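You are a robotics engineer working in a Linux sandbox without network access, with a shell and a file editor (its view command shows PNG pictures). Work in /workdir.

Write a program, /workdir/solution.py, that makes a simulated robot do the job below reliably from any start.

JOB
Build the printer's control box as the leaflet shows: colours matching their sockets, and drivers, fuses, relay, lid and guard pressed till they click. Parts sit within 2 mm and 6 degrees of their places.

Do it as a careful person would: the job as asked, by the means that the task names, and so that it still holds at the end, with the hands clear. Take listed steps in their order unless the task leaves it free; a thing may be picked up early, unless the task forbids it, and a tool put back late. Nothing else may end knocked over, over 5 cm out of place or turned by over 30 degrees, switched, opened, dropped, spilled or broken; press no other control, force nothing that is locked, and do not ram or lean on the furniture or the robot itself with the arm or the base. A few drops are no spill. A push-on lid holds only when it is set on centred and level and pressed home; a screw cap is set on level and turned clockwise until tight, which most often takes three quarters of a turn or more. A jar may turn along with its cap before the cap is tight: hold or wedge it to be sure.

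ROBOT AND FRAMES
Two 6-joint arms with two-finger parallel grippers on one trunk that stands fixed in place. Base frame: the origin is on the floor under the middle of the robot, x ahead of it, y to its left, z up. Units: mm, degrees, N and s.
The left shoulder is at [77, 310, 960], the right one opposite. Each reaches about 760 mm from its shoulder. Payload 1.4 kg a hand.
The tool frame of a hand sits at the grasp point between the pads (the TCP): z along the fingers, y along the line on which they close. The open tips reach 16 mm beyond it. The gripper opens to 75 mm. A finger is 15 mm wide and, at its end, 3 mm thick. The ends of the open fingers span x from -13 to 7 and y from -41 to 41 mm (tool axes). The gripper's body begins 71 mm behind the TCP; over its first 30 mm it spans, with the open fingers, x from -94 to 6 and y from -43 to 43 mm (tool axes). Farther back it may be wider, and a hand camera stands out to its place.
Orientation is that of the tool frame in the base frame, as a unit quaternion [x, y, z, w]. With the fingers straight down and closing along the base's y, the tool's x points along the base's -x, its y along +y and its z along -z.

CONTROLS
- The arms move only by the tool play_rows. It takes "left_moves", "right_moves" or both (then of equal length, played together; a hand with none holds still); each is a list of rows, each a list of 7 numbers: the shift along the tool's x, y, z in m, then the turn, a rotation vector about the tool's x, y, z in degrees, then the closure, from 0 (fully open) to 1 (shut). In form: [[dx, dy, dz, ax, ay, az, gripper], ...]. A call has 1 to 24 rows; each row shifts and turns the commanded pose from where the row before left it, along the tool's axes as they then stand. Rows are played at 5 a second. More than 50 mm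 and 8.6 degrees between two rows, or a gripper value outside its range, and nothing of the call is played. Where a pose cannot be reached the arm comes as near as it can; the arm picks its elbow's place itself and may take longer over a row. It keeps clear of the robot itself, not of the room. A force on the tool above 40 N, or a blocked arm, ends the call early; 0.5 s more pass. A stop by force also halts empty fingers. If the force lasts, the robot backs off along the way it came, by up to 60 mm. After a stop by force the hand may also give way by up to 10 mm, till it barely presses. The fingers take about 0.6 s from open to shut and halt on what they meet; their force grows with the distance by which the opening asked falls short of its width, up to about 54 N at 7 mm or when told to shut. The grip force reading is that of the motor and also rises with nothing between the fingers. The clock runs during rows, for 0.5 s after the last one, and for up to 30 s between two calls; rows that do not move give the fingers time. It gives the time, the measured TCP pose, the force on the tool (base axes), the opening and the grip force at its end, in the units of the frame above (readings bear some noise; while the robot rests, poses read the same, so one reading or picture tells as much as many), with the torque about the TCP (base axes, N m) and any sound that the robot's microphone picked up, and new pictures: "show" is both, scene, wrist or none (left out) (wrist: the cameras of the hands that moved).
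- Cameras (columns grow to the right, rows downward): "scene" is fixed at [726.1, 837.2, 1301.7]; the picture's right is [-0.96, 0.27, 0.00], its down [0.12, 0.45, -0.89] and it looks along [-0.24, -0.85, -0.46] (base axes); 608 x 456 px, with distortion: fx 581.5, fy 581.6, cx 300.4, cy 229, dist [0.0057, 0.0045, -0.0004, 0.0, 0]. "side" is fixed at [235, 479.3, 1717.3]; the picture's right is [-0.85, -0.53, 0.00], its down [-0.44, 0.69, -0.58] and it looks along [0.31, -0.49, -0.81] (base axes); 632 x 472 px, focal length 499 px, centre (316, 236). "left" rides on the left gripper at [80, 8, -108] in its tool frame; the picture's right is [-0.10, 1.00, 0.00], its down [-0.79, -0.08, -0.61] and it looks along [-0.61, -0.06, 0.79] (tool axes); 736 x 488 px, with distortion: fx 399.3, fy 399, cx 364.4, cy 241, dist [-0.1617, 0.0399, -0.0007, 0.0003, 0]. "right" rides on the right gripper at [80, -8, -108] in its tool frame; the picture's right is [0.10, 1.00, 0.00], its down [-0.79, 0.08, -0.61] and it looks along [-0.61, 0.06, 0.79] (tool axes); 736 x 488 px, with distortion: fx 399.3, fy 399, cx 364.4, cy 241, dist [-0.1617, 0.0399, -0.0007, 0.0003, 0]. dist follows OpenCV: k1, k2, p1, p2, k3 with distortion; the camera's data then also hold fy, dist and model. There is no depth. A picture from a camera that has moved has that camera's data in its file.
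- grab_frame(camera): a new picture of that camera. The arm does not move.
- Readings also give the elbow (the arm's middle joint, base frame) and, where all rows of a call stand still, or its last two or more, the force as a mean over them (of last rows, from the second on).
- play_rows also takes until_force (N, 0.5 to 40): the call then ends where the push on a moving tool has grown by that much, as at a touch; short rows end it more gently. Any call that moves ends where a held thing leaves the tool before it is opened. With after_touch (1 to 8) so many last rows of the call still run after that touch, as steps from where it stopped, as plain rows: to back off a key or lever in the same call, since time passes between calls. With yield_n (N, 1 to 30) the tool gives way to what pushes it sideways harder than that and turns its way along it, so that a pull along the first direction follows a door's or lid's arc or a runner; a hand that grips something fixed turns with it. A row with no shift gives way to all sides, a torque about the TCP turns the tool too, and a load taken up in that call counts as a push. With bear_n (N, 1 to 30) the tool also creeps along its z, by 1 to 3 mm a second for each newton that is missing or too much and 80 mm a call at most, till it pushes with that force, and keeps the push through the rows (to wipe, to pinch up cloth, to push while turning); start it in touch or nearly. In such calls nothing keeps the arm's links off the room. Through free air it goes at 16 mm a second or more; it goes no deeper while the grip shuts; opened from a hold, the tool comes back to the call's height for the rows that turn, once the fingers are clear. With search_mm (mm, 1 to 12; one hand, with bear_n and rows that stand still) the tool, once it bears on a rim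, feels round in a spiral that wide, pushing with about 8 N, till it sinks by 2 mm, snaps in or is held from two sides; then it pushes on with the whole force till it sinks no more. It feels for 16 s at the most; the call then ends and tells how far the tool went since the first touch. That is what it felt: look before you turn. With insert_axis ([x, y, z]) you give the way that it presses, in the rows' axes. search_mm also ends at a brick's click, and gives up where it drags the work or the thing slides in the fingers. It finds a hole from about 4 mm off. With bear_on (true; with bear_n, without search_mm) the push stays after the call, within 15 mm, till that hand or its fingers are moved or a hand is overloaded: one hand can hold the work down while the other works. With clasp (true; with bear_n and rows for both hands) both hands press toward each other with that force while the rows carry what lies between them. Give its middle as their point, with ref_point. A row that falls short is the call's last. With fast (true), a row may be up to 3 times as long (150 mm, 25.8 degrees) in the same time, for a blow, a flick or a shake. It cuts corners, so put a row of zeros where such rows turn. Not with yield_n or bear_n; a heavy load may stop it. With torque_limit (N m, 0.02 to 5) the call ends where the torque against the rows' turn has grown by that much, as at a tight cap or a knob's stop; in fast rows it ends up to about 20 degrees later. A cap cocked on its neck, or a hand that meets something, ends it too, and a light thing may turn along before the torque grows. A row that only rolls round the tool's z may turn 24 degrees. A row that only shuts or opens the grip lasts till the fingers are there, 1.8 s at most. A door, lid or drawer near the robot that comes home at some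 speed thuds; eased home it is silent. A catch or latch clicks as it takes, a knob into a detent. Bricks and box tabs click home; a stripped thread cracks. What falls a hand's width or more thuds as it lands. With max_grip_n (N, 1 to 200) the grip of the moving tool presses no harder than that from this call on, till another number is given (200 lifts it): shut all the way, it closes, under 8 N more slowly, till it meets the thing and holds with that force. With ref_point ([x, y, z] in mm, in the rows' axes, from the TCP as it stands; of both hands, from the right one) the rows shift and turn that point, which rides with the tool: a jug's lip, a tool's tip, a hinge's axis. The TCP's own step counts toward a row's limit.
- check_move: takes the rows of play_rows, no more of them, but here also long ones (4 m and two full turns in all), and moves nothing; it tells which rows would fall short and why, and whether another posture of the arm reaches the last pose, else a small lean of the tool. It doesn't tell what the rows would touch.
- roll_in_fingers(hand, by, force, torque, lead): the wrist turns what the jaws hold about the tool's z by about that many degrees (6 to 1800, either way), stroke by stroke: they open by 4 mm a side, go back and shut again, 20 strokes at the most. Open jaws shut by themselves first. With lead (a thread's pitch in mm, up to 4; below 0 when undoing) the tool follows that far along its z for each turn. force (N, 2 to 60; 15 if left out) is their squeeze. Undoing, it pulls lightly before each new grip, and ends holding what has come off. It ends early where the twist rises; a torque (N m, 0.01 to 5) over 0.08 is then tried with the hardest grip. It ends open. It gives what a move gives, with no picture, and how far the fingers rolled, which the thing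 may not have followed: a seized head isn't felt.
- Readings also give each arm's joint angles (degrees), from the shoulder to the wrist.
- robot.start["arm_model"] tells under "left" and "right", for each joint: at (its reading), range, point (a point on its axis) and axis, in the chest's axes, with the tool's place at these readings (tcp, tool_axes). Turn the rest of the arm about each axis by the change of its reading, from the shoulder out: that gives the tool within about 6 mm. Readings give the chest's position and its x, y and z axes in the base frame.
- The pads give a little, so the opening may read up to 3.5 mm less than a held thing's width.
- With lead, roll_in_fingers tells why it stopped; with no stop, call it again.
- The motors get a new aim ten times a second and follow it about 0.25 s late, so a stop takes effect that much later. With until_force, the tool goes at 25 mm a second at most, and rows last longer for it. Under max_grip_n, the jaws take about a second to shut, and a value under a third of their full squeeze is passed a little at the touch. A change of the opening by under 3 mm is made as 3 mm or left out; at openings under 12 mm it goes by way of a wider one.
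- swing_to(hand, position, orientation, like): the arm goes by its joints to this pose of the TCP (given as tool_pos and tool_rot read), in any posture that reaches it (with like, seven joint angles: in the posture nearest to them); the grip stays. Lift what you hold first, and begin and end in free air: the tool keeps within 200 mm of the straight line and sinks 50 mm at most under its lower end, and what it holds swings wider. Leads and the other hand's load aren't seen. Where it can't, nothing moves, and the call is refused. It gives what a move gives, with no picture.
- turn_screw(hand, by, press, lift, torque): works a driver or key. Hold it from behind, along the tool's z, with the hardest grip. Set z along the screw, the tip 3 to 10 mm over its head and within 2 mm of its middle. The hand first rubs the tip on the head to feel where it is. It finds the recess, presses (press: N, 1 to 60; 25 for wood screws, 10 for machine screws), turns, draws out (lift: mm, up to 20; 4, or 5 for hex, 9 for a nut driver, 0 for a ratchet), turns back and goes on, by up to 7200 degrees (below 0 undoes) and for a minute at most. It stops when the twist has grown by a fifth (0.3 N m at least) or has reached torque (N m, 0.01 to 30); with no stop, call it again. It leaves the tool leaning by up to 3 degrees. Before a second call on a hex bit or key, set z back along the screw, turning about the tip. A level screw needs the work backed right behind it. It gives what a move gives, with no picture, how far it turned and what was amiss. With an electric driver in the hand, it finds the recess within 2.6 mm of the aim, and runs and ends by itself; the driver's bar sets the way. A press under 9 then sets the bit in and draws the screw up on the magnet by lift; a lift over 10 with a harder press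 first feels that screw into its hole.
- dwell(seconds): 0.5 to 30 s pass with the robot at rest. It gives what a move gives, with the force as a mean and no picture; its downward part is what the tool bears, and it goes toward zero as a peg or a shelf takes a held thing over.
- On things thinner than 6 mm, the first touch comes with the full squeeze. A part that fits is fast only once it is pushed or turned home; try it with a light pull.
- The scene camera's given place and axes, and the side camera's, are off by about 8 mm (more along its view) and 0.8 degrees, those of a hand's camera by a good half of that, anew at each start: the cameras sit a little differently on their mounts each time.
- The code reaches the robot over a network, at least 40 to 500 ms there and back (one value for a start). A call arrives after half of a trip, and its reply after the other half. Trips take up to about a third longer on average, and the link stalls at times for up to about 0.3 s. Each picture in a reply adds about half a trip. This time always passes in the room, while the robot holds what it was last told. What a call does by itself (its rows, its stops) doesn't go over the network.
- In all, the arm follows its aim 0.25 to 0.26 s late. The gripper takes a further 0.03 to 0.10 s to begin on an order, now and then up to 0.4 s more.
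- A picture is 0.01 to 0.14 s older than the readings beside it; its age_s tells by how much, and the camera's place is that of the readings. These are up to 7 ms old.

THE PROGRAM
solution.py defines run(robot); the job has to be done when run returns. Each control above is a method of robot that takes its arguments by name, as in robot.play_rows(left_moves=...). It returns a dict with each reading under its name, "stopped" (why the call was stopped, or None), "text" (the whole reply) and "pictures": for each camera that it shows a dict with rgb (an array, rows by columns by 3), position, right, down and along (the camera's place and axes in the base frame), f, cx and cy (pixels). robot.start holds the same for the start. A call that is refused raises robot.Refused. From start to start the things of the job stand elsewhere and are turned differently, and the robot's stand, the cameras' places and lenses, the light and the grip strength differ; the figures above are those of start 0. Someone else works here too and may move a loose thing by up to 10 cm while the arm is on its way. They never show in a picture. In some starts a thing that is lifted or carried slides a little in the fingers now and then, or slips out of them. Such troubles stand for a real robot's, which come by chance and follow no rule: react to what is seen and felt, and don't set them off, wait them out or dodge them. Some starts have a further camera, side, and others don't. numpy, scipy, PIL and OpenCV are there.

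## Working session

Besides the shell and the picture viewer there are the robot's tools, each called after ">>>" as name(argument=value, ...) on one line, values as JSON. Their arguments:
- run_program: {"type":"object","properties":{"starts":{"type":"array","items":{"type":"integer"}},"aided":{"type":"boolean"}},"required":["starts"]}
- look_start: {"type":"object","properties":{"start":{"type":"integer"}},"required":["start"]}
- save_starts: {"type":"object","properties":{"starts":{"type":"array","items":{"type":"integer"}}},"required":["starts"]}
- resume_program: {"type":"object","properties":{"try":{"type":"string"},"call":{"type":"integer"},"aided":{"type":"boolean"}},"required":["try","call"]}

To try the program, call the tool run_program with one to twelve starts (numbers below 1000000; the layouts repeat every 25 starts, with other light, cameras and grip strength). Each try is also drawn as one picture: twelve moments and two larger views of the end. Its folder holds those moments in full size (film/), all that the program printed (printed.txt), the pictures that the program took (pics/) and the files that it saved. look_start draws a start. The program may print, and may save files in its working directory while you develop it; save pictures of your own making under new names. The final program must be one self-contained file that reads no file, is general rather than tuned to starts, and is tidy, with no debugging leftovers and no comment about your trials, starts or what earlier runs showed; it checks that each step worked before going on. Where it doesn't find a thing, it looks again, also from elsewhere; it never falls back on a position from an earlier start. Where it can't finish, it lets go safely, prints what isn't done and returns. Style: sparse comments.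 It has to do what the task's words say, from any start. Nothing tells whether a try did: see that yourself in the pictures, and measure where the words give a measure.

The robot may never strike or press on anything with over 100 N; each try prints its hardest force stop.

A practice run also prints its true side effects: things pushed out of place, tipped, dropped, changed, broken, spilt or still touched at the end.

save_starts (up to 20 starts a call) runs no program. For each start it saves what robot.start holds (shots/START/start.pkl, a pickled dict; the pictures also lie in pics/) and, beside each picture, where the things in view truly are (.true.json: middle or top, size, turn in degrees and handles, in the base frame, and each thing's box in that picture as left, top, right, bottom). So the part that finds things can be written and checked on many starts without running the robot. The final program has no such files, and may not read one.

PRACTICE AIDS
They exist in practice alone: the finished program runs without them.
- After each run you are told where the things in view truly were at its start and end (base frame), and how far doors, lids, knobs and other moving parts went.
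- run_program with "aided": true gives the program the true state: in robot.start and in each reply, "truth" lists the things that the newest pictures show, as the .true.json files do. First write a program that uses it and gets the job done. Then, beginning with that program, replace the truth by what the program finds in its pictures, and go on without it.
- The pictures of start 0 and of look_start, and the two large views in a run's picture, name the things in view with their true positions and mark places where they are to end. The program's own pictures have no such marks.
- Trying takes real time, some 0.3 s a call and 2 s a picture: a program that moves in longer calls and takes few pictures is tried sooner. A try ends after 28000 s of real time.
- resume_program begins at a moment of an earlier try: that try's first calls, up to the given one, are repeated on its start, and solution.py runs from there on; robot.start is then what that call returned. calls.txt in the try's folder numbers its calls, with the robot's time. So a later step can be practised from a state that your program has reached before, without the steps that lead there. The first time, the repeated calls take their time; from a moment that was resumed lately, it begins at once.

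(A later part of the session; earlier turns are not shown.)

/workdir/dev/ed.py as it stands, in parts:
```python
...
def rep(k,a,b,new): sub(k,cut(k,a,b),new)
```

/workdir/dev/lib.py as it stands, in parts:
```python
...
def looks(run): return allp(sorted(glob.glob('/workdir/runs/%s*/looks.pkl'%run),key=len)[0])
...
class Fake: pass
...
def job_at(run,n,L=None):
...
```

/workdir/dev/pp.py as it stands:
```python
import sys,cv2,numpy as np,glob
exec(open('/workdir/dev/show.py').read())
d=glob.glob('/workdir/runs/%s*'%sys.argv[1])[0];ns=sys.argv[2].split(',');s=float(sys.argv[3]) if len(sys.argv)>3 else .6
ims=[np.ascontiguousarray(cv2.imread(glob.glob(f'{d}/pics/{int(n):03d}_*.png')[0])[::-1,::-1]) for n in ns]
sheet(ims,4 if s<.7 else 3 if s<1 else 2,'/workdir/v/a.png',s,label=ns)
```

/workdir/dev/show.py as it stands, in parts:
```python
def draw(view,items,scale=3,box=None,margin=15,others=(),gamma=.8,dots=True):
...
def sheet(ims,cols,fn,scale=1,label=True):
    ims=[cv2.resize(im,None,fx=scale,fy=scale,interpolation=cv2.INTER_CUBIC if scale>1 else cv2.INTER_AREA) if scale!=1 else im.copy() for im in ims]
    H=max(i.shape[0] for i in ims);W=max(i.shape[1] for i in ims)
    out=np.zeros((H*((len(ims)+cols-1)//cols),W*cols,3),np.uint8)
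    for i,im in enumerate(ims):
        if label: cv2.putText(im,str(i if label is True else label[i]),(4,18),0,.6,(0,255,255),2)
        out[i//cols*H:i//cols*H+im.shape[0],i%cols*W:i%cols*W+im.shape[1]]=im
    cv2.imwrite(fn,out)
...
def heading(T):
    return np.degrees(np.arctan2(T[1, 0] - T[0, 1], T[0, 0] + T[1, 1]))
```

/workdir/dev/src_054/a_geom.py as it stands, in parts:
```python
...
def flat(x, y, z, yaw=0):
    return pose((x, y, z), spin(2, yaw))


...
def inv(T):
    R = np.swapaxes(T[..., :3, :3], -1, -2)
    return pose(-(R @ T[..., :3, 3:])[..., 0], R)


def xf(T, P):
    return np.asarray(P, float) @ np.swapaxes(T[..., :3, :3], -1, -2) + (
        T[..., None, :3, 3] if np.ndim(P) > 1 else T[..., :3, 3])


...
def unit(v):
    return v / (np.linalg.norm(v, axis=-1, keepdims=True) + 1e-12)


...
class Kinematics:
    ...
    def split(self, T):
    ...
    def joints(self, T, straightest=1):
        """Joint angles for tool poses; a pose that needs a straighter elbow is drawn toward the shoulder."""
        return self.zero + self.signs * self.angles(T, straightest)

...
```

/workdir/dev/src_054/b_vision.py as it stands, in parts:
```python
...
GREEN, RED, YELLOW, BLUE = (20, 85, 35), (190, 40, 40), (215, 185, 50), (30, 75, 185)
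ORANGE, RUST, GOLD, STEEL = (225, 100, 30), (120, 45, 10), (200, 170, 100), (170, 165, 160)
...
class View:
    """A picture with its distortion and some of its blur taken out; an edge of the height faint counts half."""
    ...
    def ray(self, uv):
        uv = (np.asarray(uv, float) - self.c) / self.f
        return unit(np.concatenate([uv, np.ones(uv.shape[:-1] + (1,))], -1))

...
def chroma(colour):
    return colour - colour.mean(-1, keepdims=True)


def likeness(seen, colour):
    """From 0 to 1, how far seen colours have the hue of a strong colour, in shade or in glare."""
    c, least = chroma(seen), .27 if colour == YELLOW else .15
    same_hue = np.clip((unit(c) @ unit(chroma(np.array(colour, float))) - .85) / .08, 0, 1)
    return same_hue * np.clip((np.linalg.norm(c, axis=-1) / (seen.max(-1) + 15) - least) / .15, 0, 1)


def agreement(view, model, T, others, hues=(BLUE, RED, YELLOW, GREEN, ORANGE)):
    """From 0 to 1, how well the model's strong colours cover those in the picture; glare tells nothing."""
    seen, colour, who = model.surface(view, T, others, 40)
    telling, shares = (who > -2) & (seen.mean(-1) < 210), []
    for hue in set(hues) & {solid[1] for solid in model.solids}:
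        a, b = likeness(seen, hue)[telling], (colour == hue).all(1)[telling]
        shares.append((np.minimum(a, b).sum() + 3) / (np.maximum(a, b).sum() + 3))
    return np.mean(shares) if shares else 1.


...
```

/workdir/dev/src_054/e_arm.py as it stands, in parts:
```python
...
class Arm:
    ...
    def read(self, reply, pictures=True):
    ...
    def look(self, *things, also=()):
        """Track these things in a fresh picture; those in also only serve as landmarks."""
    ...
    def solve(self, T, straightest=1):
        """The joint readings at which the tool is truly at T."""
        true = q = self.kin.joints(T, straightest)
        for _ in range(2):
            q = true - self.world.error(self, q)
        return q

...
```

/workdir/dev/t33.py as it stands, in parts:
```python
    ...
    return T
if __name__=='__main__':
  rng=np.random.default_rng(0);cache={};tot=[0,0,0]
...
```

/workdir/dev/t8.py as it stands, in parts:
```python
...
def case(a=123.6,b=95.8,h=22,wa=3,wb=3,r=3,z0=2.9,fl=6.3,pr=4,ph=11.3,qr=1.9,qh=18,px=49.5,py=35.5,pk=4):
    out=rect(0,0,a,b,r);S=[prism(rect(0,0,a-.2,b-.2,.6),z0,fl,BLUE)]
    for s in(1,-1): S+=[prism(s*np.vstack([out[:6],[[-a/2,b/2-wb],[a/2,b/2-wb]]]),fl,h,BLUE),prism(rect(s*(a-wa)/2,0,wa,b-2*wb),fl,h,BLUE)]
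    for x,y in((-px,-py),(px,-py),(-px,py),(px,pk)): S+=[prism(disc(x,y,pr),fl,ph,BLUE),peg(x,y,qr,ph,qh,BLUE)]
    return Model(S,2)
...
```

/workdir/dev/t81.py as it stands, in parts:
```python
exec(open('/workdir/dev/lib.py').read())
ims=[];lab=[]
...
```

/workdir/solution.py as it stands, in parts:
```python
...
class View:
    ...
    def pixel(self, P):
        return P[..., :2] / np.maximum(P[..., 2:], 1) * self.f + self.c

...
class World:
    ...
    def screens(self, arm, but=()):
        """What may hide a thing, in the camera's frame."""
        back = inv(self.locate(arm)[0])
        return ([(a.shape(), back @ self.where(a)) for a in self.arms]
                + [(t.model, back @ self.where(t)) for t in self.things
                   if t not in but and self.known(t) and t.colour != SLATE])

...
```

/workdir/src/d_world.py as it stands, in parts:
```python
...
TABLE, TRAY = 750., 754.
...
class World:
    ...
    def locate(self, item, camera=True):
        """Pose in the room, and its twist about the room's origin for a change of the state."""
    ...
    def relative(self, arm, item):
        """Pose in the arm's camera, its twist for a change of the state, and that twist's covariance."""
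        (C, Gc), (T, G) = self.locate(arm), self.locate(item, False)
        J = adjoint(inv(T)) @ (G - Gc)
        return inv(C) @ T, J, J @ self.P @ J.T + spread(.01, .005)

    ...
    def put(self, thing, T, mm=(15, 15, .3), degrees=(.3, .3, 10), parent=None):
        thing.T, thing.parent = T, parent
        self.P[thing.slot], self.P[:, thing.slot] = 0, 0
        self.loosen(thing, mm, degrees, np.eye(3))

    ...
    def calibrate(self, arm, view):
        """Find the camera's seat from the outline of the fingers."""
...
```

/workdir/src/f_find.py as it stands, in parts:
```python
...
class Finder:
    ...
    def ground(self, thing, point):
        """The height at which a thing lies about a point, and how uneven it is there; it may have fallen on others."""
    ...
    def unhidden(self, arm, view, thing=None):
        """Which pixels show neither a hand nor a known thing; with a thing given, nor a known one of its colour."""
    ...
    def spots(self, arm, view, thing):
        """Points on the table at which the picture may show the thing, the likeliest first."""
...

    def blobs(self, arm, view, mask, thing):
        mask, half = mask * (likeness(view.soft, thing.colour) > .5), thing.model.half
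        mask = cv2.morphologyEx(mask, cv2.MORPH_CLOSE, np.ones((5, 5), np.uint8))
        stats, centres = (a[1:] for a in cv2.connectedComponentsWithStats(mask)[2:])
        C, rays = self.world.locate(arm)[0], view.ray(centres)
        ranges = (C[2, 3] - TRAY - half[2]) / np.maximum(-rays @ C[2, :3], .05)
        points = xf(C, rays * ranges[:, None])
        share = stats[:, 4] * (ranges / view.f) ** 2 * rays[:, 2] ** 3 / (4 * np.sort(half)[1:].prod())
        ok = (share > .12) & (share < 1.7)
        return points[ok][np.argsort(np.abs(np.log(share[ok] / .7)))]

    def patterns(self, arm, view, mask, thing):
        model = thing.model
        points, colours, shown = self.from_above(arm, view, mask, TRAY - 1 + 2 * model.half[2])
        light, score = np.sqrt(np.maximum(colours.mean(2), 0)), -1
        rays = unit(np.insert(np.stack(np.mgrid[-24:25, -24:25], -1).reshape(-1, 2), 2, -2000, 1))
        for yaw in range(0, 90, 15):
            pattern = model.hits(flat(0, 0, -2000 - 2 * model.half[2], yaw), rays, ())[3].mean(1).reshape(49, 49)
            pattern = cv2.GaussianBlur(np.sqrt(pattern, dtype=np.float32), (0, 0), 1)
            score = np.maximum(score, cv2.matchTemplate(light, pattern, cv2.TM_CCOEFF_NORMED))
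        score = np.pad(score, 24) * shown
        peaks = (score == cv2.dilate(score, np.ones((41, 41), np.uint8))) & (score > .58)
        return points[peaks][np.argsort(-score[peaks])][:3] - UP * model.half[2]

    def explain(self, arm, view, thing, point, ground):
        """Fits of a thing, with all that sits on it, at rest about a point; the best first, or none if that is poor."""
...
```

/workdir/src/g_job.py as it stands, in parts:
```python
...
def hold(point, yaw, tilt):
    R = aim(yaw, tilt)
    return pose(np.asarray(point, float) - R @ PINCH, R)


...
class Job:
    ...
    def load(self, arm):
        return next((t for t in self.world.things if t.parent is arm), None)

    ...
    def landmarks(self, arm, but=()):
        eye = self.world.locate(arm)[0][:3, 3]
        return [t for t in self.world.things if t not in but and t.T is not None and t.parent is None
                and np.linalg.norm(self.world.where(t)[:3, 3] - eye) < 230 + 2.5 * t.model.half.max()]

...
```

```bash
cd /workdir; grep -n "" runs/059_start230/calls.txt | sed -n '1,3p;335,400p' | cut -c1-170; ls runs/059_start230/pics | grep png | tr '\n' ' ' | tail -c 2600; cat dev/core.py | head -30; cat dev/drop.py; cat build.py; cat dev/flip2.py
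```

```text
1:1 1.5 s swing_to
2:2 2.7 s swing_to
3:3 8.3 s play_rows
335:335 943.2 s swing_to
336:336 947.0 s play_rows
337:337 952.1 s play_rows
338:338 957.2 s play_rows
339:339 961.5 s play_rows
340:340 962.4 s swing_to
341:341 968.0 s play_rows
342:342 973.8 s play_rows
343:343 974.8 s play_rows
344:344 975.7 s swing_to
345:345 980.7 s play_rows
346:346 984.9 s play_rows
347:347 990.9 s play_rows
348:348 995.3 s play_rows
349:349 999.7 s play_rows
350:350 1006.6 s play_rows
351:351 1007.5 s swing_to
352:352 1011.1 s play_rows
353:353 1014.5 s play_rows
354:354 1019.0 s play_rows
355:355 1025.0 s play_rows
356:356 1029.6 s play_rows
357:357 1035.2 s play_rows
358:358 1040.1 s play_rows
359:359 1044.5 s play_rows
360:360 1049.2 s play_rows
361:361 1055.7 s play_rows
362:362 1056.6 s swing_to
363:363 1060.4 s play_rows
364:364 1064.4 s play_rows
365:365 1065.3 s swing_to
366:366 1069.7 s play_rows
367:367 1073.3 s play_rows
368:368 1077.6 s play_rows
369:369 1083.5 s play_rows
370:370 1087.9 s play_rows
371:371 1093.7 s play_rows
372:372 1094.8 s play_rows
373:373 1100.6 s play_rows
374:374 1101.6 s play_rows
375:375 1102.5 s swing_to
376:376 1108.0 s play_rows
377:377 1109.2 s play_rows
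378:378 1115.1 s play_rows
379:379 1116.2 s play_rows
380:380 1117.2 s swing_to
381:381 1120.9 s play_rows
382:382 1125.4 s play_rows
383:383 1131.1 s play_rows
384:384 1135.9 s play_rows
385:385 1136.8 s swing_to
386:386 1142.3 s play_rows
387:387 1143.5 s play_rows
388:388 1149.4 s play_rows
389:389 1150.5 s play_rows
390:390 1151.5 s swing_to
391:391 1156.7 s play_rows
392:392 1162.0 s play_rows
393:393 1166.4 s play_rows
394:394 1171.4 s play_rows
395:395 1172.4 s swing_to
396:396 1177.9 s play_rows
397:397 1179.3 s play_rows
398:398 1185.1 s play_rows
399:399 1186.5 s play_rows
400:400 1187.4 s swing_to
t.png 059_left.png 071_left.png 074_left.png 084_left.png 087_left.png 088_left.png 089_left.png 096_left.png 097_left.png 099_left.png 100_left.png 104_left.png 111_left.png 112_left.png 113_left.png 115_left.png 124_left.png 126_left.png 127_left.png 131_left.png 141_left.png 142_left.png 144_left.png 145_left.png 151_left.png 152_left.png 154_left.png 158_left.png 168_left.png 169_left.png 170_left.png 171_left.png 176_left.png 178_left.png 179_left.png 188_left.png 190_left.png 198_left.png 199_left.png 201_left.png 202_left.png 206_left.png 208_left.png 209_left.png 214_left.png 223_left.png 226_left.png 227_left.png 228_left.png 233_left.png 234_left.png 235_left.png 240_left.png 250_left.png 252_left.png 254_left.png 255_left.png 260_left.png 262_left.png 263_left.png 266_left.png 268_left.png 278_left.png 281_right.png 282_right.png 285_right.png 286_right.png 287_right.png 288_right.png 289_right.png 293_right.png 296_right.png 303_right.png 305_right.png 306_right.png 307_right.png 316_right.png 317_right.png 318_right.png 324_right.png 330_right.png 340_right.png 341_right.png 342_right.png 343_right.png 346_right.png 347_right.png 350_right.png 355_left.png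 356_left.png 359_right.png 360_right.png 361_right.png 362_right.png 367_left.png 371_right.png 372_right.png 373_right.png 374_right.png 376_right.png 377_right.png 378_right.png 379_right.png 381_right.png 384_left.png 385_left.png 386_left.png 389_right.png 393_left.png 395_left.png 396_left.png 397_left.png 398_left.png 401_right.png 402_right.png 403_right.png 404_right.png 405_right.png 406_right.png 408_right.png 409_right.png 410_right.png 413_left.png 416_right.png 417_right.png 418_right.png 419_right.png 420_right.png 423_right.png 428_left.png 432_right.png 433_right.png 434_right.png 438_left.png 443_right.png 444_right.png 445_right.png 449_left.png 453_right.png 454_right.png 455_right.png 456_right.png 457_right.png 461_left.png 462_left.png 463_left.png 466_right.png 467_right.png 469_right.png 470_right.png 471_right.png 472_right.png 475_left.png 479_right.png 480_right.png 481_right.png 482_right.png 483_right.png 485_right.png 489_left.png 490_left.png 494_right.png 496_right.png 497_right.png 498_right.png 499_right.png 500_right.png 503_left.png 506_right.png 507_right.png 508_right.png 509_right.png 510_right.png 512_right.png 515_left.png 516_left.png 517_left.png 518_left.png 519_left.png 521_left.png 522_left.png 523_left.png 526_right.png 527_right.png 528_right.png 530_right.png 531_right.png 532_right.png 533_right.png 534_right.png 537_left.png 540_right.png import glob,pickle,sys,time,json
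for _f in sorted(glob.glob('/workdir/src/[a-z]_*.py')): exec(compile(open(_f).read(),_f,'exec'))
np.set_printoptions(precision=2,suppress=True,linewidth=170)
exec(open('/workdir/dev/show.py').read())
# forced drops: DROPS = {part name: mm of carrying before the fingers open}
import zlib
DROPS={};DROPPED=set();CARRY={}
def _plan_drops(job):
    if DROPS: return
    rng=np.random.default_rng(zlib.crc32(job.left.kin.q0.tobytes())+SEED)
    for t in [job.case,*job.todo]: DROPS[t.name]=rng.uniform(40,300) if any(k in t.name for k in WHICH) else 1e9
    LOG('DROPS',{k:round(v) for k,v in DROPS.items() if v<1e8})
_play=Arm.play
def play(self,commands,still=0,show=False,closure=None,**options):
    part=next((t for t in self.world.things if t.parent is self),None)
    if part is None or part.name in DROPPED or len(commands)<6: return _play(self,commands,still,show,closure,**options)
    P=self.kin.tool(np.array([self.cmd,*commands]))[:,:3,3];d=CARRY.get(part.name,0)+np.cumsum(np.linalg.norm(np.diff(P,axis=0),axis=1))
    k=int(np.searchsorted(d,DROPS[part.name]));CARRY[part.name]=d[-1]
    if k>=len(commands)-2: return _play(self,commands,still,show,closure,**options)
    DROPPED.add(part.name);robot=self.robot;w=self.width
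    class R:
        def __getattr__(s,n): return getattr(robot,n)
        def play_rows(s,**a):
            rows=a[self.name+'_moves']
            if s.last:
                for r in rows[-4:]: r[6]=max(0,1-(w+6)/75)
            return robot.play_rows(**a)
    self.robot=R();cs=list(commands[:k+3]);cs+=[cs[-1]]*(max(0,4-len(cs)))
    R.last=False
    if len(cs)>22: _play(self,cs[:-8],0,False,closure,**options);cs=cs[-8:]
    R.last=True;_play(self,cs,1,False,closure,**options);self.robot=robot
    _play(self,[],4,False,1);LOG('DROPPED',part.name,self.tool()[:3,3].round(),self.width)
    raise Trouble('test drop')
Arm.play=play
_inst2=Job.install
def install(s,part):
    _plan_drops(s)
    try: _inst2(s,part)
    except Hopeless as h:
        if part in (s.board,s.lid): raise
        print('GAVE UP',part.name,h);LOG('GAVEUP',part.name)
        for a in s.arms:
            if s.load(a): s.give_up_hold(a)
        if part.T is None: s.world.put(part,flat(100,800,750))
Job.install=install
SEED=1;WHICH=('driver 2','fuse')
import glob,sys
src='\n\n'.join(open(f).read().rstrip('\n')+'\n' for f in sorted(glob.glob('/workdir/src/[a-z]_*.py')))
for f in sys.argv[1:]: src+='\n\n'+(f'RESUME="/workdir/{f}"\n' if f.endswith('.pkl') else open(f'/workdir/dev/{f}.py').read())
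open('/workdir/solution.py','w').write(src);compile(src,'s','exec')
_inst3=Job.install
def install(s,part):
    if part in s.drivers or part in s.fuses or part is s.relay: return
    if part is s.guard:
        for _ in range(3):
            try:
                s.search(None)
                for leans in ((90, 85, 95), (160, 145, 130)): s.shift(part, *s.rests(part, leans))
                part.T = part.T @ pose(2 * part.model.centre, spin(0, 180));break
            except Trouble as t: print('set-up:',t);s.recover(t)
        LOG('FLIPPED');print('flipped')
    _inst3(s,part)
Job.install=install
```

```bash
cd /workdir; rm -f v/a.png; python dev/pp.py 059_start230 342,343,346,347,350,359,360,361,362,371,372,373 .6
```

```text
(no output)
```

View /workdir/v/a.png

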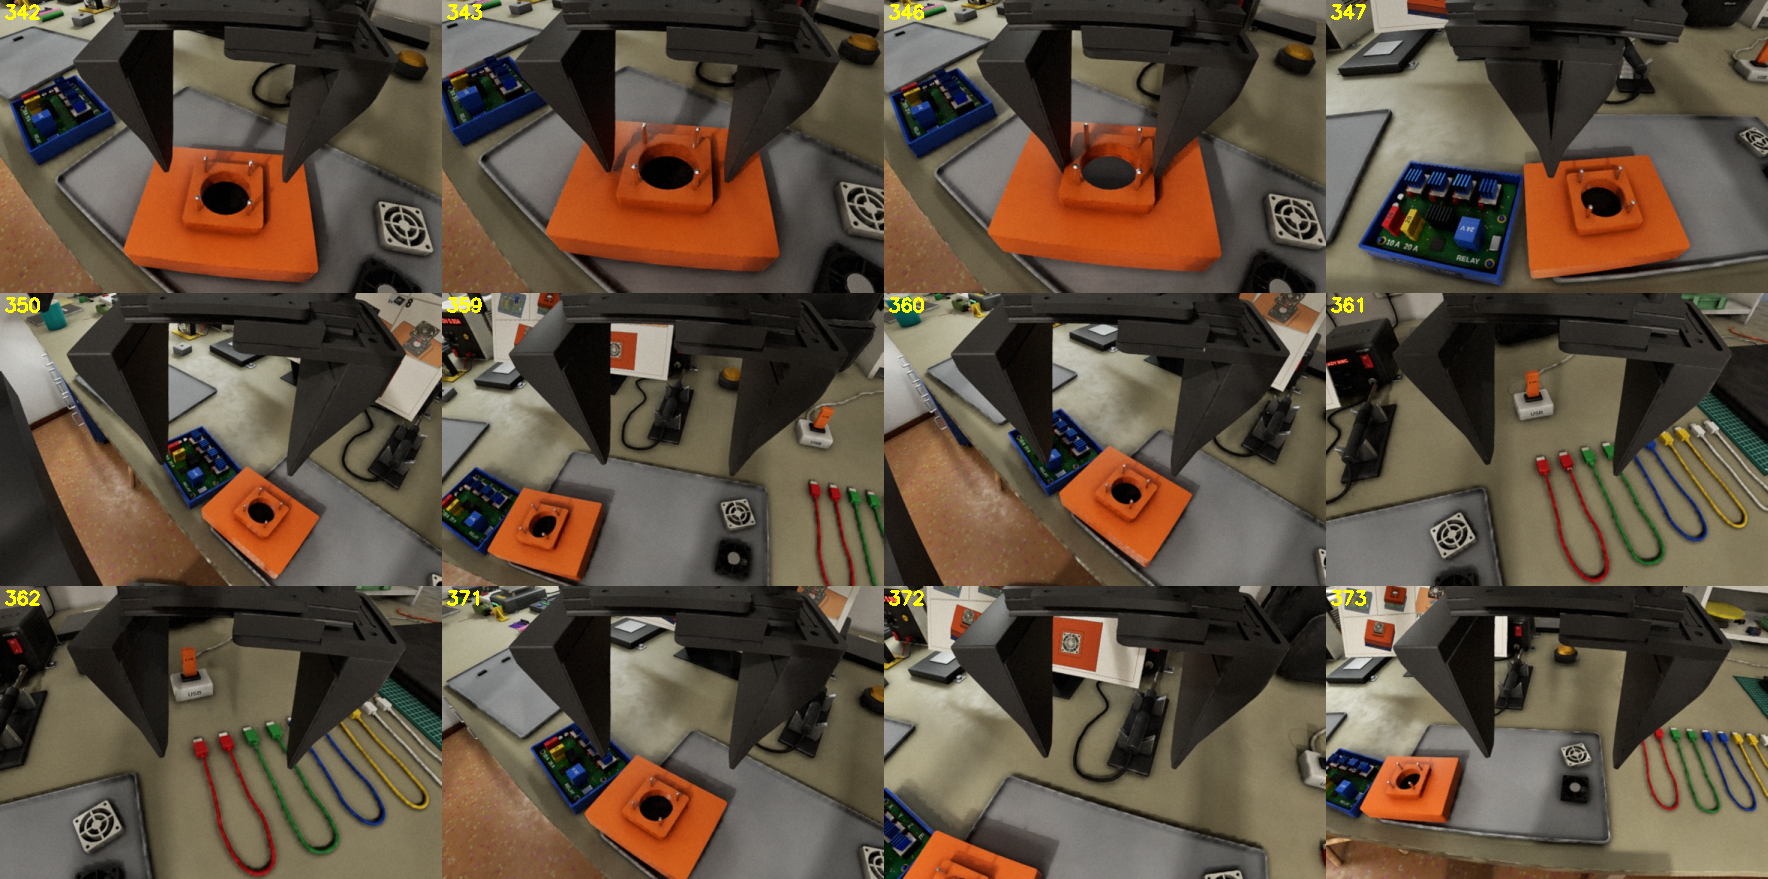

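>>> save_starts(starts=[230])

```text
shots/230: start.pkl, pics/000_scene.true.json, pics/000_right.true.json, pics/000_left.true.json, pics/000_side.true.json
```

```bash
cd /workdir; cat runs/059_start230/pics/350_right.json; echo; sed -n '296,334p' runs/059_start230/calls.txt; cat dev/ed.py; sed -n 1345,1358p solution.py
```

```text
{"position": [228.5, -157.2, 1071.0], "right": [-0.7379, 0.6749, -0.0033], "down": [0.4969, 0.5465, 0.674], "along": [0.4567, 0.4958, -0.7386], "f": 399.3, "cx": 364.4, "cy": 241.0, "fy": 399.0, "dist": [-0.1617, 0.0399, -0.0007, 0.0003, 0], "model": "radial", "age_s": 0.028}
296 802.3 s play_rows
297 805.6 s play_rows
298 808.8 s play_rows
299 810.0 s swing_to
300 812.0 s play_rows
301 814.9 s play_rows
302 818.2 s play_rows
303 819.3 s swing_to
304 821.2 s play_rows
305 825.5 s play_rows
306 831.0 s play_rows
307 832.0 s swing_to
308 837.5 s play_rows
309 838.5 s play_rows
310 842.1 s play_rows
311 847.9 s play_rows
312 848.9 s swing_to
313 853.0 s play_rows
314 857.2 s play_rows
315 862.9 s play_rows
316 867.6 s play_rows
317 873.6 s play_rows
318 874.6 s swing_to
319 880.1 s play_rows
320 881.3 s play_rows
321 887.0 s play_rows
322 888.2 s play_rows
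323 889.2 s swing_to
324 894.3 s play_rows
325 898.7 s play_rows
326 903.4 s play_rows
327 907.7 s play_rows
328 913.5 s play_rows
329 915.4 s play_rows
330 920.0 s play_rows
331 926.2 s play_rows
332 930.9 s play_rows
333 937.2 s play_rows
334 942.3 s play_rows
import glob
def sub(k,a,b,n=1):
    fn=glob.glob('/workdir/src/%s_*.py'%k)[0] if len(k)==1 else k
    s=open(fn).read();assert s.count(a)==n,(fn,a,s.count(a));open(fn,'w').write(s.replace(a,b))
def cut(k,a,b):
    fn=glob.glob('/workdir/src/%s_*.py'%k)[0];s=open(fn).read();i=s.index(a);j=s.index(b,i) if b else len(s);return s[i:j]
def rep(k,a,b,new): sub(k,cut(k,a,b),new)
            driver.lean = twist(share * np.r_[.2, .8, 0, np.radians([-8.2, 2.7, 0])])
        ways = grips((0, 0), (6.3, 0), (19, 25), [16.5])
        self.fuses = [Thing(name, fuse_model(colour), colour, 2, ways, .61, 4.5)
                      for name, colour in zip(FUSE_SOCKETS, (RED, YELLOW))]
        for fuse in self.fuses:
            fuse.goes_on(self.board, flat(*FUSE_SOCKETS[fuse.name], 2.5), 7.7)
            fuse.span, fuse.spare = 0, -.3
        ways = grips((0, 0), (15.2, 0), (19, 6), [18, 14.5], (0, 3, -3))
        ways += [(pose((0, 0, 11.25), spin(0, side)), 22.5, 30) for side in (90, -90)]
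        self.relay = Thing('relay', relay_model(), BLUE, 2, ways, .48, 9)
        self.relay.goes_on(self.board, flat(*RELAY_SOCKET, 2.6), 7.6)
        self.lid = Thing('lid', lid_model(), ORANGE, 2, grips((0, 0), (52, 0), (52, 25), [36]))
        self.lid.goes_on(self.case, flat(0, 0, 17), 5)
        self.lid.span = 42
```

```bash
cd /workdir; mkdir -p dev/src_058 && cp src/*.py dev/src_058/ && cp dev/src_054/*.py src/ && cat > dev/t60.py <<'EOF'
exec(open('/workdir/dev/lib.py').read())
def pic(run,n):
    fn=glob.glob('/workdir/runs/%s/pics/%03d_*.json'%(run,n))[0];d=json.load(open(fn));d['rgb']=cv2.imread(fn[:-4]+'png')[...,::-1].copy();return d,fn.split('_')[-1][:-5]
def setup():
    r=Fake();r.start=pickle.load(open('/workdir/shots/230/start.pkl','rb'));j=Job(r);w=j.world
    for a in j.arms:
        for _ in range(2): w.calibrate(a,a.view)
    w.put(j.case,flat(358,45,750,-99),(2,2,.3),(.3,.3,1))
    for t in j.todo[:8]: w.put(t,t.seat,.3,.3,t.base)
    w.put(j.trays[0],flat(409,331,750,-85),(1,1,.3),(.2,.2,1));w.put(j.trays[1],flat(405,-209,750,-89),(1,1,.3),(.2,.2,1))
    w.put(j.fan,flat(386,-328,753.7,-93),(1,1,.3),(.2,.2,1));w.put(j.guard,flat(450,-329,753.7,-68),(1,1,.3),(.2,.2,1))
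    j.left.q=j.left.solve(hold((270,400,950),20,0));j.lid.plan=1
    return j
def at(j,run,n,width=75):
    p,h=pic(run,n);a=j.right if h=='right' else j.left;v=View(p);a.q=a.kin.joints(v.given@inv(a.mount));a.width=width;a.view=v
    return a,v,a.look(also=j.landmarks(a))
if __name__=='__main__':
    j=setup();w=j.world;ims=[]
    for n in (347,350,359,360,371,373):
        a,v,_=at(j,'059_start230',n,0 if n==347 else 75)
        sp=j.finder.spots(a,v,j.lid);print(n,np.round(sp))
        for p in sp[:1]:
            g=j.finder.ground(j.lid,p);L=j.lid.least;j.lid.least=0
            f=j.finder.explain(a,v,j.lid,p,g);j.lid.least=L
            print('  ground',g,[(round(x.score,2),round(x.colours,2),round(x.seen),round(x.surprise)) for x in f[:4]])
            if f:
                T=w.locate(a)[0]@f[0].T;print('  ',T[:3,3],heading(T),T[2,:3])
                ims.append(draw(v,[(j.lid.model,f[0].T),(j.case.model,w.relative(a,j.case)[0])],1,[40,20,824,532]))
    sheet(ims,2,'/workdir/v/a.png')
EOF
rm -f v/a.png; python dev/t60.py
```

```text
347 [[335. -89. 782.]]
  ground (np.float32(754.0059), np.float32(22.095276)) [(np.float64(0.77), np.float64(0.9), 383, 1), (np.float64(0.76), np.float64(0.9), 383, 0), (np.float64(0.77), np.float64(0.9), 383, 2), (np.float64(0.76), np.float64(0.9), 383, 1)]
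   [356.99 -88.81 753.8 ] 94.50024653773816 [ 0. -0.  1.]
350 []
359 [[ 334.  -95.  782.]
 [ 443. -450.  782.]
 [ 663.  405.  782.]]
  ground (np.float32(754.0262), np.float32(13.5928955)) [(np.float64(0.79), np.float64(0.86), 422, 1), (np.float64(0.79), np.float64(0.86), 422, 1), (np.float64(0.79), np.float64(0.86), 422, 0), (np.float64(0.79), np.float64(0.86), 422, 2)]
   [356.21 -88.6  751.4 ] 94.70255802392704 [-0.    0.01  1.  ]
360 []
371 []
373 [[ 284. -131.  782.]
 [ 459. -637.  782.]
 [ 400. -456.  782.]]
  ground (np.float32(750.0), np.float32(9.050781)) [(np.float64(0.23), np.float64(0.57), 377, 34), (np.float64(0.22), np.float64(0.56), 380, 35), (np.float64(0.18), np.float64(0.5), 379, 25), (np.float64(0.18), np.float64(0.53), 419, 28)]
   [317.12 -99.92 774.68] -0.7201421635486013 [0.11 0.15 0.98]
```

```bash
cd /workdir; cat > dev/t61.py <<'EOF'
__name__='x';exec(open('/workdir/dev/t60.py').read())
j=setup();w=j.world;ims=[]
for n in (350,360,371):
    a,v,_=at(j,'059_start230',n)
    m=j.finder.unhidden(a,v)*(likeness(v.soft,ORANGE)>.5)
    sat=np.linalg.norm(chroma(v.soft),axis=-1)/(v.soft.max(-1)+15)
    ims+=[np.ascontiguousarray(np.dstack([m*255]*3).astype('u1')[::-1,::-1]),np.ascontiguousarray(cv2.applyColorMap((m*sat*400).clip(0,255).astype('u1'),cv2.COLORMAP_JET)[::-1,::-1])]
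sheet(ims,2,'/workdir/v/a.png',.7)
EOF
rm -f v/a.png; python dev/t61.py
```

```text
(no output)
```

View /workdir/v/a.png

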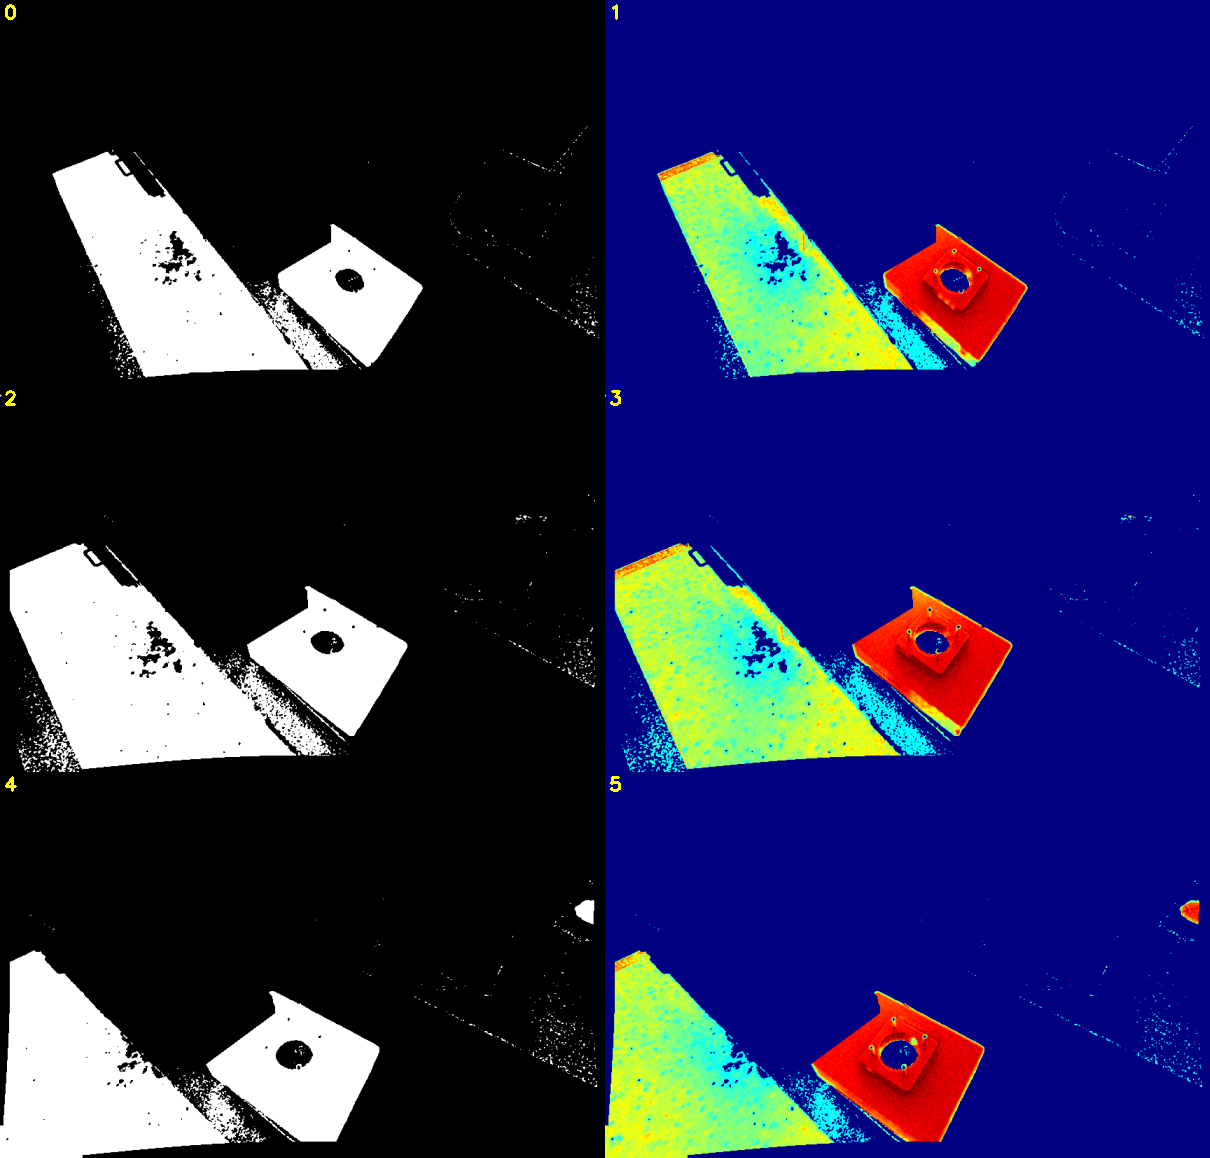

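```bash
cd /workdir; cp dev/src_058/*.py src/; python - <<'EOF'
exec(open('dev/ed.py').read())
rep('b','def likeness(','def agreement(','''def vividness(colour):
    return np.linalg.norm(chroma(colour), axis=-1) / (colour.max(-1) + 15)


def likeness(seen, colour):
    """From 0 to 1, how far seen colours have the hue of a strong colour, in shade or in glare."""
    same_hue = np.clip((unit(chroma(seen)) @ unit(chroma(np.array(colour, float))) - .85) / .08, 0, 1)
    return same_hue * np.clip((vividness(seen) - (.27 if colour == YELLOW else .15)) / .15, 0, 1)


''')
rep('f','    def blobs(','    def patterns(','''    def blobs(self, arm, view, mask, thing):
        """Patches of the thing's colour and size. A broad thing that runs into a duller ground is parted from it."""
        C, half, found = self.world.locate(arm)[0], thing.model.half, []
        mask, vivid = mask * (likeness(view.soft, thing.colour) > .5), vividness(view.soft)
        for least in (0, .3, .38, .46, .54) if half.max() > 30 else (0,):
            mask = cv2.morphologyEx(mask * (vivid > least), cv2.MORPH_CLOSE, np.ones((5, 5), np.uint8))
            labels, stats, centres = cv2.connectedComponentsWithStats(mask)[1:]
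            rays = view.ray(centres[1:])
            ranges = (C[2, 3] - TRAY - half[2]) / np.maximum(-rays @ C[2, :3], .05)
            shares = stats[1:, 4] * (ranges / view.f) ** 2 * rays[:, 2] ** 3 / (4 * np.sort(half)[1:].prod())
            found += [(s, p) for s, p in zip(shares, xf(C, rays * ranges[:, None])) if .12 < s < 1.7]
            mask = np.uint8(np.r_[0, shares] >= 1.7)[labels]
        return [point for _, point in sorted(found, key=lambda f: abs(np.log(f[0] / .7)))]

''')
EOF
rm -f v/a.png; python dev/t60.py 2>&1 | sed 's/np.float[0-9]*//g'; for s in 61 65 64; do echo == $s; grep -n "FLIPPED\|TROUBLE\|guard" runs/058_start$s/log.txt | tail -60 | cut -c1-170; done
```

```text
347 [[335. -89. 782.]]
  ground ((754.0059), (22.095276)) [((0.77), (0.9), 383, 1), ((0.76), (0.9), 383, 0), ((0.77), (0.9), 383, 2), ((0.76), (0.9), 383, 1)]
   [356.99 -88.81 753.8 ] 94.50024653773816 [ 0. -0.  1.]
350 [[ 347. -101.  782.]]
  ground ((754.0157), (22.124268)) [((0.82), (0.76), 397, 0), ((0.82), (0.76), 397, 0), ((0.82), (0.76), 397, 0), ((0.82), (0.76), 397, 1)]
   [356.98 -89.25 752.37] 94.59136723704346 [0.   0.01 1.  ]
359 [[ 334.  -95.  782.]
 [ 443. -450.  782.]
 [ 663.  405.  782.]]
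  ground ((754.0262), (13.5928955)) [((0.79), (0.86), 422, 1), ((0.79), (0.86), 422, 1), ((0.79), (0.86), 422, 0), ((0.79), (0.86), 422, 2)]
   [356.21 -88.6  751.4 ] 94.70255802392704 [-0.    0.01  1.  ]
360 [[ 346. -102.  782.]]
  ground ((754.0331), (22.16742)) [((0.79), (0.77), 378, 0), ((0.79), (0.77), 378, 1), ((0.79), (0.77), 378, 0), ((0.79), (0.77), 378, 1)]
   [356.93 -88.67 754.04] 94.54716927205239 [0. 0. 1.]
371 [[ 348. -101.  782.]]
  ground ((754.02167), (22.157898)) [((0.81), (0.82), 363, 0), ((0.81), (0.82), 363, 0), ((0.81), (0.82), 363, 1), ((0.8), (0.82), 363, 0)]
   [356.8  -88.74 754.16] 94.73092398646635 [0.   0.01 1.  ]
373 [[ 284. -131.  782.]
 [ 459. -637.  782.]
 [ 400. -456.  782.]]
  ground ((750.0), (9.050781)) [((0.23), (0.57), 377, 34), ((0.22), (0.56), 380, 35), ((0.18), (0.5), 379, 25), ((0.18), (0.53), 419, 28)]
   [317.12 -99.92 774.68] -0.7201421635486013 [0.11 0.15 0.98]
== 61
40: 188.0   ident guard [ 497. -279.  757.] lead 114  yaw 2 up [-0.  0.  1.] cpu 0.6
58: 278.0 TROUBLE the case is not where it was
155: 544.0 PLAN guard right w 40 tilt 48 -37 [  4.  30. 135. -38.  92.   2.] [ -7.  42. 110.  18.  54. 100.] to [ 466. -210.  774.] yaw -105 up 0.09 cpu 0.1
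156: 551.0   look072 r guard 0.88,s2 n272
157: 554.2   look073 r relay NO 0.42,s2 n97; guard 0.80,s3 n240
158: 557.2   look074 r relay NO 0.40,s1 n78; guard 0.55,s1/0.55,s1 n146
160: 566.4   look075 r guard 0.59,s1 n146
161: 566.4  took guard 39.0 [-0.   -0.03 -0.29 -0.12 -0.96 -0.04]
162: 574.8   look076 r guard 0.62,s0 n146
165: 586.2   look077 r guard 0.69,s0 n52
166: 586.2  set guard [ 0.05 -2.92  1.41  0.21  5.   -0.01]
167: 586.2 PLAN guard right w 40 tilt -15 40 [ 23.  55.  72.  57. 103. -50.] [ 27.  20. 141. -19. 116.  35.] to [ 402. -198.  773.] yaw 165 up -0.82 cpu 0.1
168: 595.9   look078 r guard NO 0.47,s1/0.47,s1/0.48,s1 n201
169: 595.9 TROUBLE the guard is not where it was
== 65
33: 153.2   ident guard [ 488. -216.  757.] lead 143  yaw 44 up [ 0. -0.  1.] cpu 0.6
119: 406.7 PLAN guard right w 40 tilt 48 -37 [ 25.  38. 112.   5. 135.  63.] [  6.  44. 107.  22.  53.  98.] to [ 444. -114.  774.] yaw 0 up 0.09 cpu 0.1
120: 415.7   look050 r relay NO 0.37,s1 n136; guard 0.89,s2 n249
121: 419.3   look051 r relay NO 0.37,s1 n107; guard 0.82,s1 n249
122: 422.7   look052 r relay NO 0.33,s1 n94; guard 0.70,s1 n183
124: 432.8   look053 r guard 0.59,s1 n145
125: 432.8  took guard 39.0 [-0.   -0.44  0.23  0.42  0.19  0.08]
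126: 440.6   look054 r guard 0.76,s0 n145
129: 453.5   look055 r guard 0.70,s1 n51
130: 453.5  set guard [-4.35 -0.01  0.68  5.    0.88  0.04]
131: 453.5 PLAN guard left w 40 tilt 39 -31 [ 40.  58.  68.  25.  62. -36.] [ 13.  48.  98.  42. 119. -70.] to [437. 335. 769.] yaw 0 up -0.94 cpu 0.1
132: 468.7   look056 l guard 0.63,s1 n102
133: 472.2   look057 l guard NO 0.41,s0/0.41,s0/0.41,s0 n101
134: 472.2 TROUBLE the guard is not where it was
== 64
320: 994.0   ident guard [ 454. -242.  757.] lead 137  yaw 60 up [-0.  0.  1.] cpu 0.6
322: 994.0 PLAN guard right w 40 tilt 6 6 [ 11.  42.  95.  37.  83. -48.] [ 46.  37.  88.  49.  84. -43.] to [352. -22. 815.] yaw 89 up 1.00 cpu 0.0
323: 999.5   look118 r guard 0.85,s1 n327
324:1002.7   look119 r guard 0.88,s1 n317
325:1006.2   look120 r guard 0.86,s1 n307
327:1014.7   look121 r guard 0.82,s0 n281
328:1014.7  took guard 39.1 [ 0.73 -0.02 -0.14  0.07  0.22 -0.22]
329:1019.8   look122 r guard 0.74,s0 n281
331:1022.7   look123 r guard 0.76,s0 n281
334:1027.9   look124 r guard 0.75,s0 n281
336:1027.9  lined guard [-0.  0.] [ 1.8  -2.11 12.29 -0.03 -0.36  0.17]
346:1045.5   look125 r guard 0.84,s0 n282
348:1051.0   look126 r lid 0.81,s4 n196; guard 0.81,s1 n318
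349:1051.0 NOT HOME guard [-0.34 -0.03  1.48 -0.13  0.3   0.45]
358:1074.7   look127 r lid 0.83,s0 n201; guard 0.81,s1 n318
359:1074.7 NOT HOME guard [-0.37  0.01  1.28  0.03  0.09  0.41]
368:1098.3   look128 r lid 0.83,s0 n199; guard 0.82,s1 n318
369:1098.3 NOT HOME guard [-0.41  0.1   1.2  -0.05  0.26  0.4 ]
378:1127.5   look129 r lid 0.84,s0 n204; guard 0.81,s2 n318
379:1127.5 NOT HOME guard [-0.48  0.09  1.19  0.    0.12  0.39]
380:1127.5 TROUBLE the guard does not go home
381:1129.8 PLAN guard right w 40 tilt 6 6 [ 46.  37.  88.  49.  84. -43.] [ 11.  43.  94.  38.  83. -48.] to [ 457. -241.  754.] yaw 60 up 1.00 cpu 0.1
382:1132.9   look130 r guard 0.78,s0 n326
383:1136.2   look131 r guard 0.81,s1 n317
384:1139.2   look132 r guard 0.85,s0 n306
386:1152.3   look133 r guard 0.75,s1 n283
387:1152.3  took guard 39.3 [-0.18 -0.04  0.18 -0.12  0.51 -0.28]
388:1157.6   look134 r guard 0.84,s1 n284
391:1169.2   look135 r guard 0.88,s0 n317
392:1169.2  set guard [-1.98  0.21  0.04  0.01  0.07 -0.4 ]
393:1169.2 PLAN guard right w 40 tilt 48 -37 [ 20.  29. 132. -19. 123.  39.] [ 27.  61.  72.  64. 121. -56.] to [ 457. -246.  774.] yaw 180 up 0.09 cpu 0.1
394:1176.2   look136 r guard 0.90,s1 n250
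395:1179.4   look137 r guard 0.80,s1 n247
396:1182.4   look138 r guard 0.63,s0 n165
398:1191.4   look139 r guard 0.56,s1 n144
399:1191.4  took guard 39.0 [ 0.01  0.32  0.22 -1.03 -0.01  0.01]
400:1199.9   look140 r guard 0.58,s0 n151
403:1211.8   look141 r guard 0.74,s0 n49
404:1211.8  set guard [ 4.08  0.32 -1.97  5.   -0.13 -0.01]
405:1211.8 PLAN guard right w 40 tilt 42 -28 [ -4.  41.  99.  42.  46. -95.] [ -9.  41. 110.  24.  60.  97.] to [ 457. -240.  769.] yaw -15 up -0.94 cpu 0.1
406:1218.6   look142 r guard 0.74,s0 n91
407:1221.8   look143 r guard 0.82,s3 n104
408:1224.8   look144 r guard 0.82,s0 n103
410:1233.5   look145 r guard 0.79,s0 n76
411:1233.5  took guard 39.5 [ 0.03  0.65  0.78 -0.68  0.11 -0.06]
412:1243.5   look146 r guard 0.91,s1 n76
415:1255.2   look147 r guard 0.98,s0 n94
416:1255.2  set guard [-4.25 -1.98  5.86 20.    0.06 -0.39]
417:1255.2 PLAN guard right w 40 tilt 6 6 [ 7. 43. 93. 36. 90. 23.] [ 46.  37.  88.  49.  84. -43.] to [352. -21. 815.] yaw 90 up 1.00 cpu 0.0
418:1261.9   look148 r guard 0.89,s3 n326
419:1265.1   look149 r guard 0.91,s2 n317
420:1268.1   look150 r guard 0.90,s3 n307
422:1275.3   look151 r guard 0.82,s0 n284
423:1275.3  took guard 39.1 [-0.15 -0.02 -0.9   0.04  0.01 -0.12]
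424:1282.4   look152 r guard 0.75,s0 n283
426:1285.4   look153 r guard 0.81,s0 n284
429:1289.1   look154 r guard 0.76,s0 n283
431:1289.1  lined guard [-0.  0.] [ 1.16 -1.34 10.73  0.19  0.63  0.27]
439:1305.5   look155 r lid 0.84,s0 n187; guard 0.79,s5 n319
440:1305.5 HOME guard [ 0.23  0.03  0.22 -0.04 -0.02  0.13]
```

```bash
cd /workdir; md5sum solution.py; cat > dev/t62.py <<'EOF'
exec(open('/workdir/dev/lib.py').read())
ims=[]
for run,ns in (('058_start61',(74,76,77,78)),('058_start65',(53,55,56,57)),('058_start64',(138,141,142,145))):
    L=looks(run)
    for n in ns:
        j,a,v=job_at(run,n,L);w=j.world;g=j.guard;T=w.relative(a,g)[0];uv=v.pixel(xf(T,g.model.centre))
        im=draw(v,[(g.model,T)],2,np.r_[uv-90,uv+90].clip(0),others=w.screens(a,[g]));ims.append(im)
sheet(ims,4,'/workdir/v/a.png')
EOF
rm -f v/a.png; python dev/t62.py
```

```text
691bcb7a7b55f6759fc7727899dd9aa5  solution.py
```

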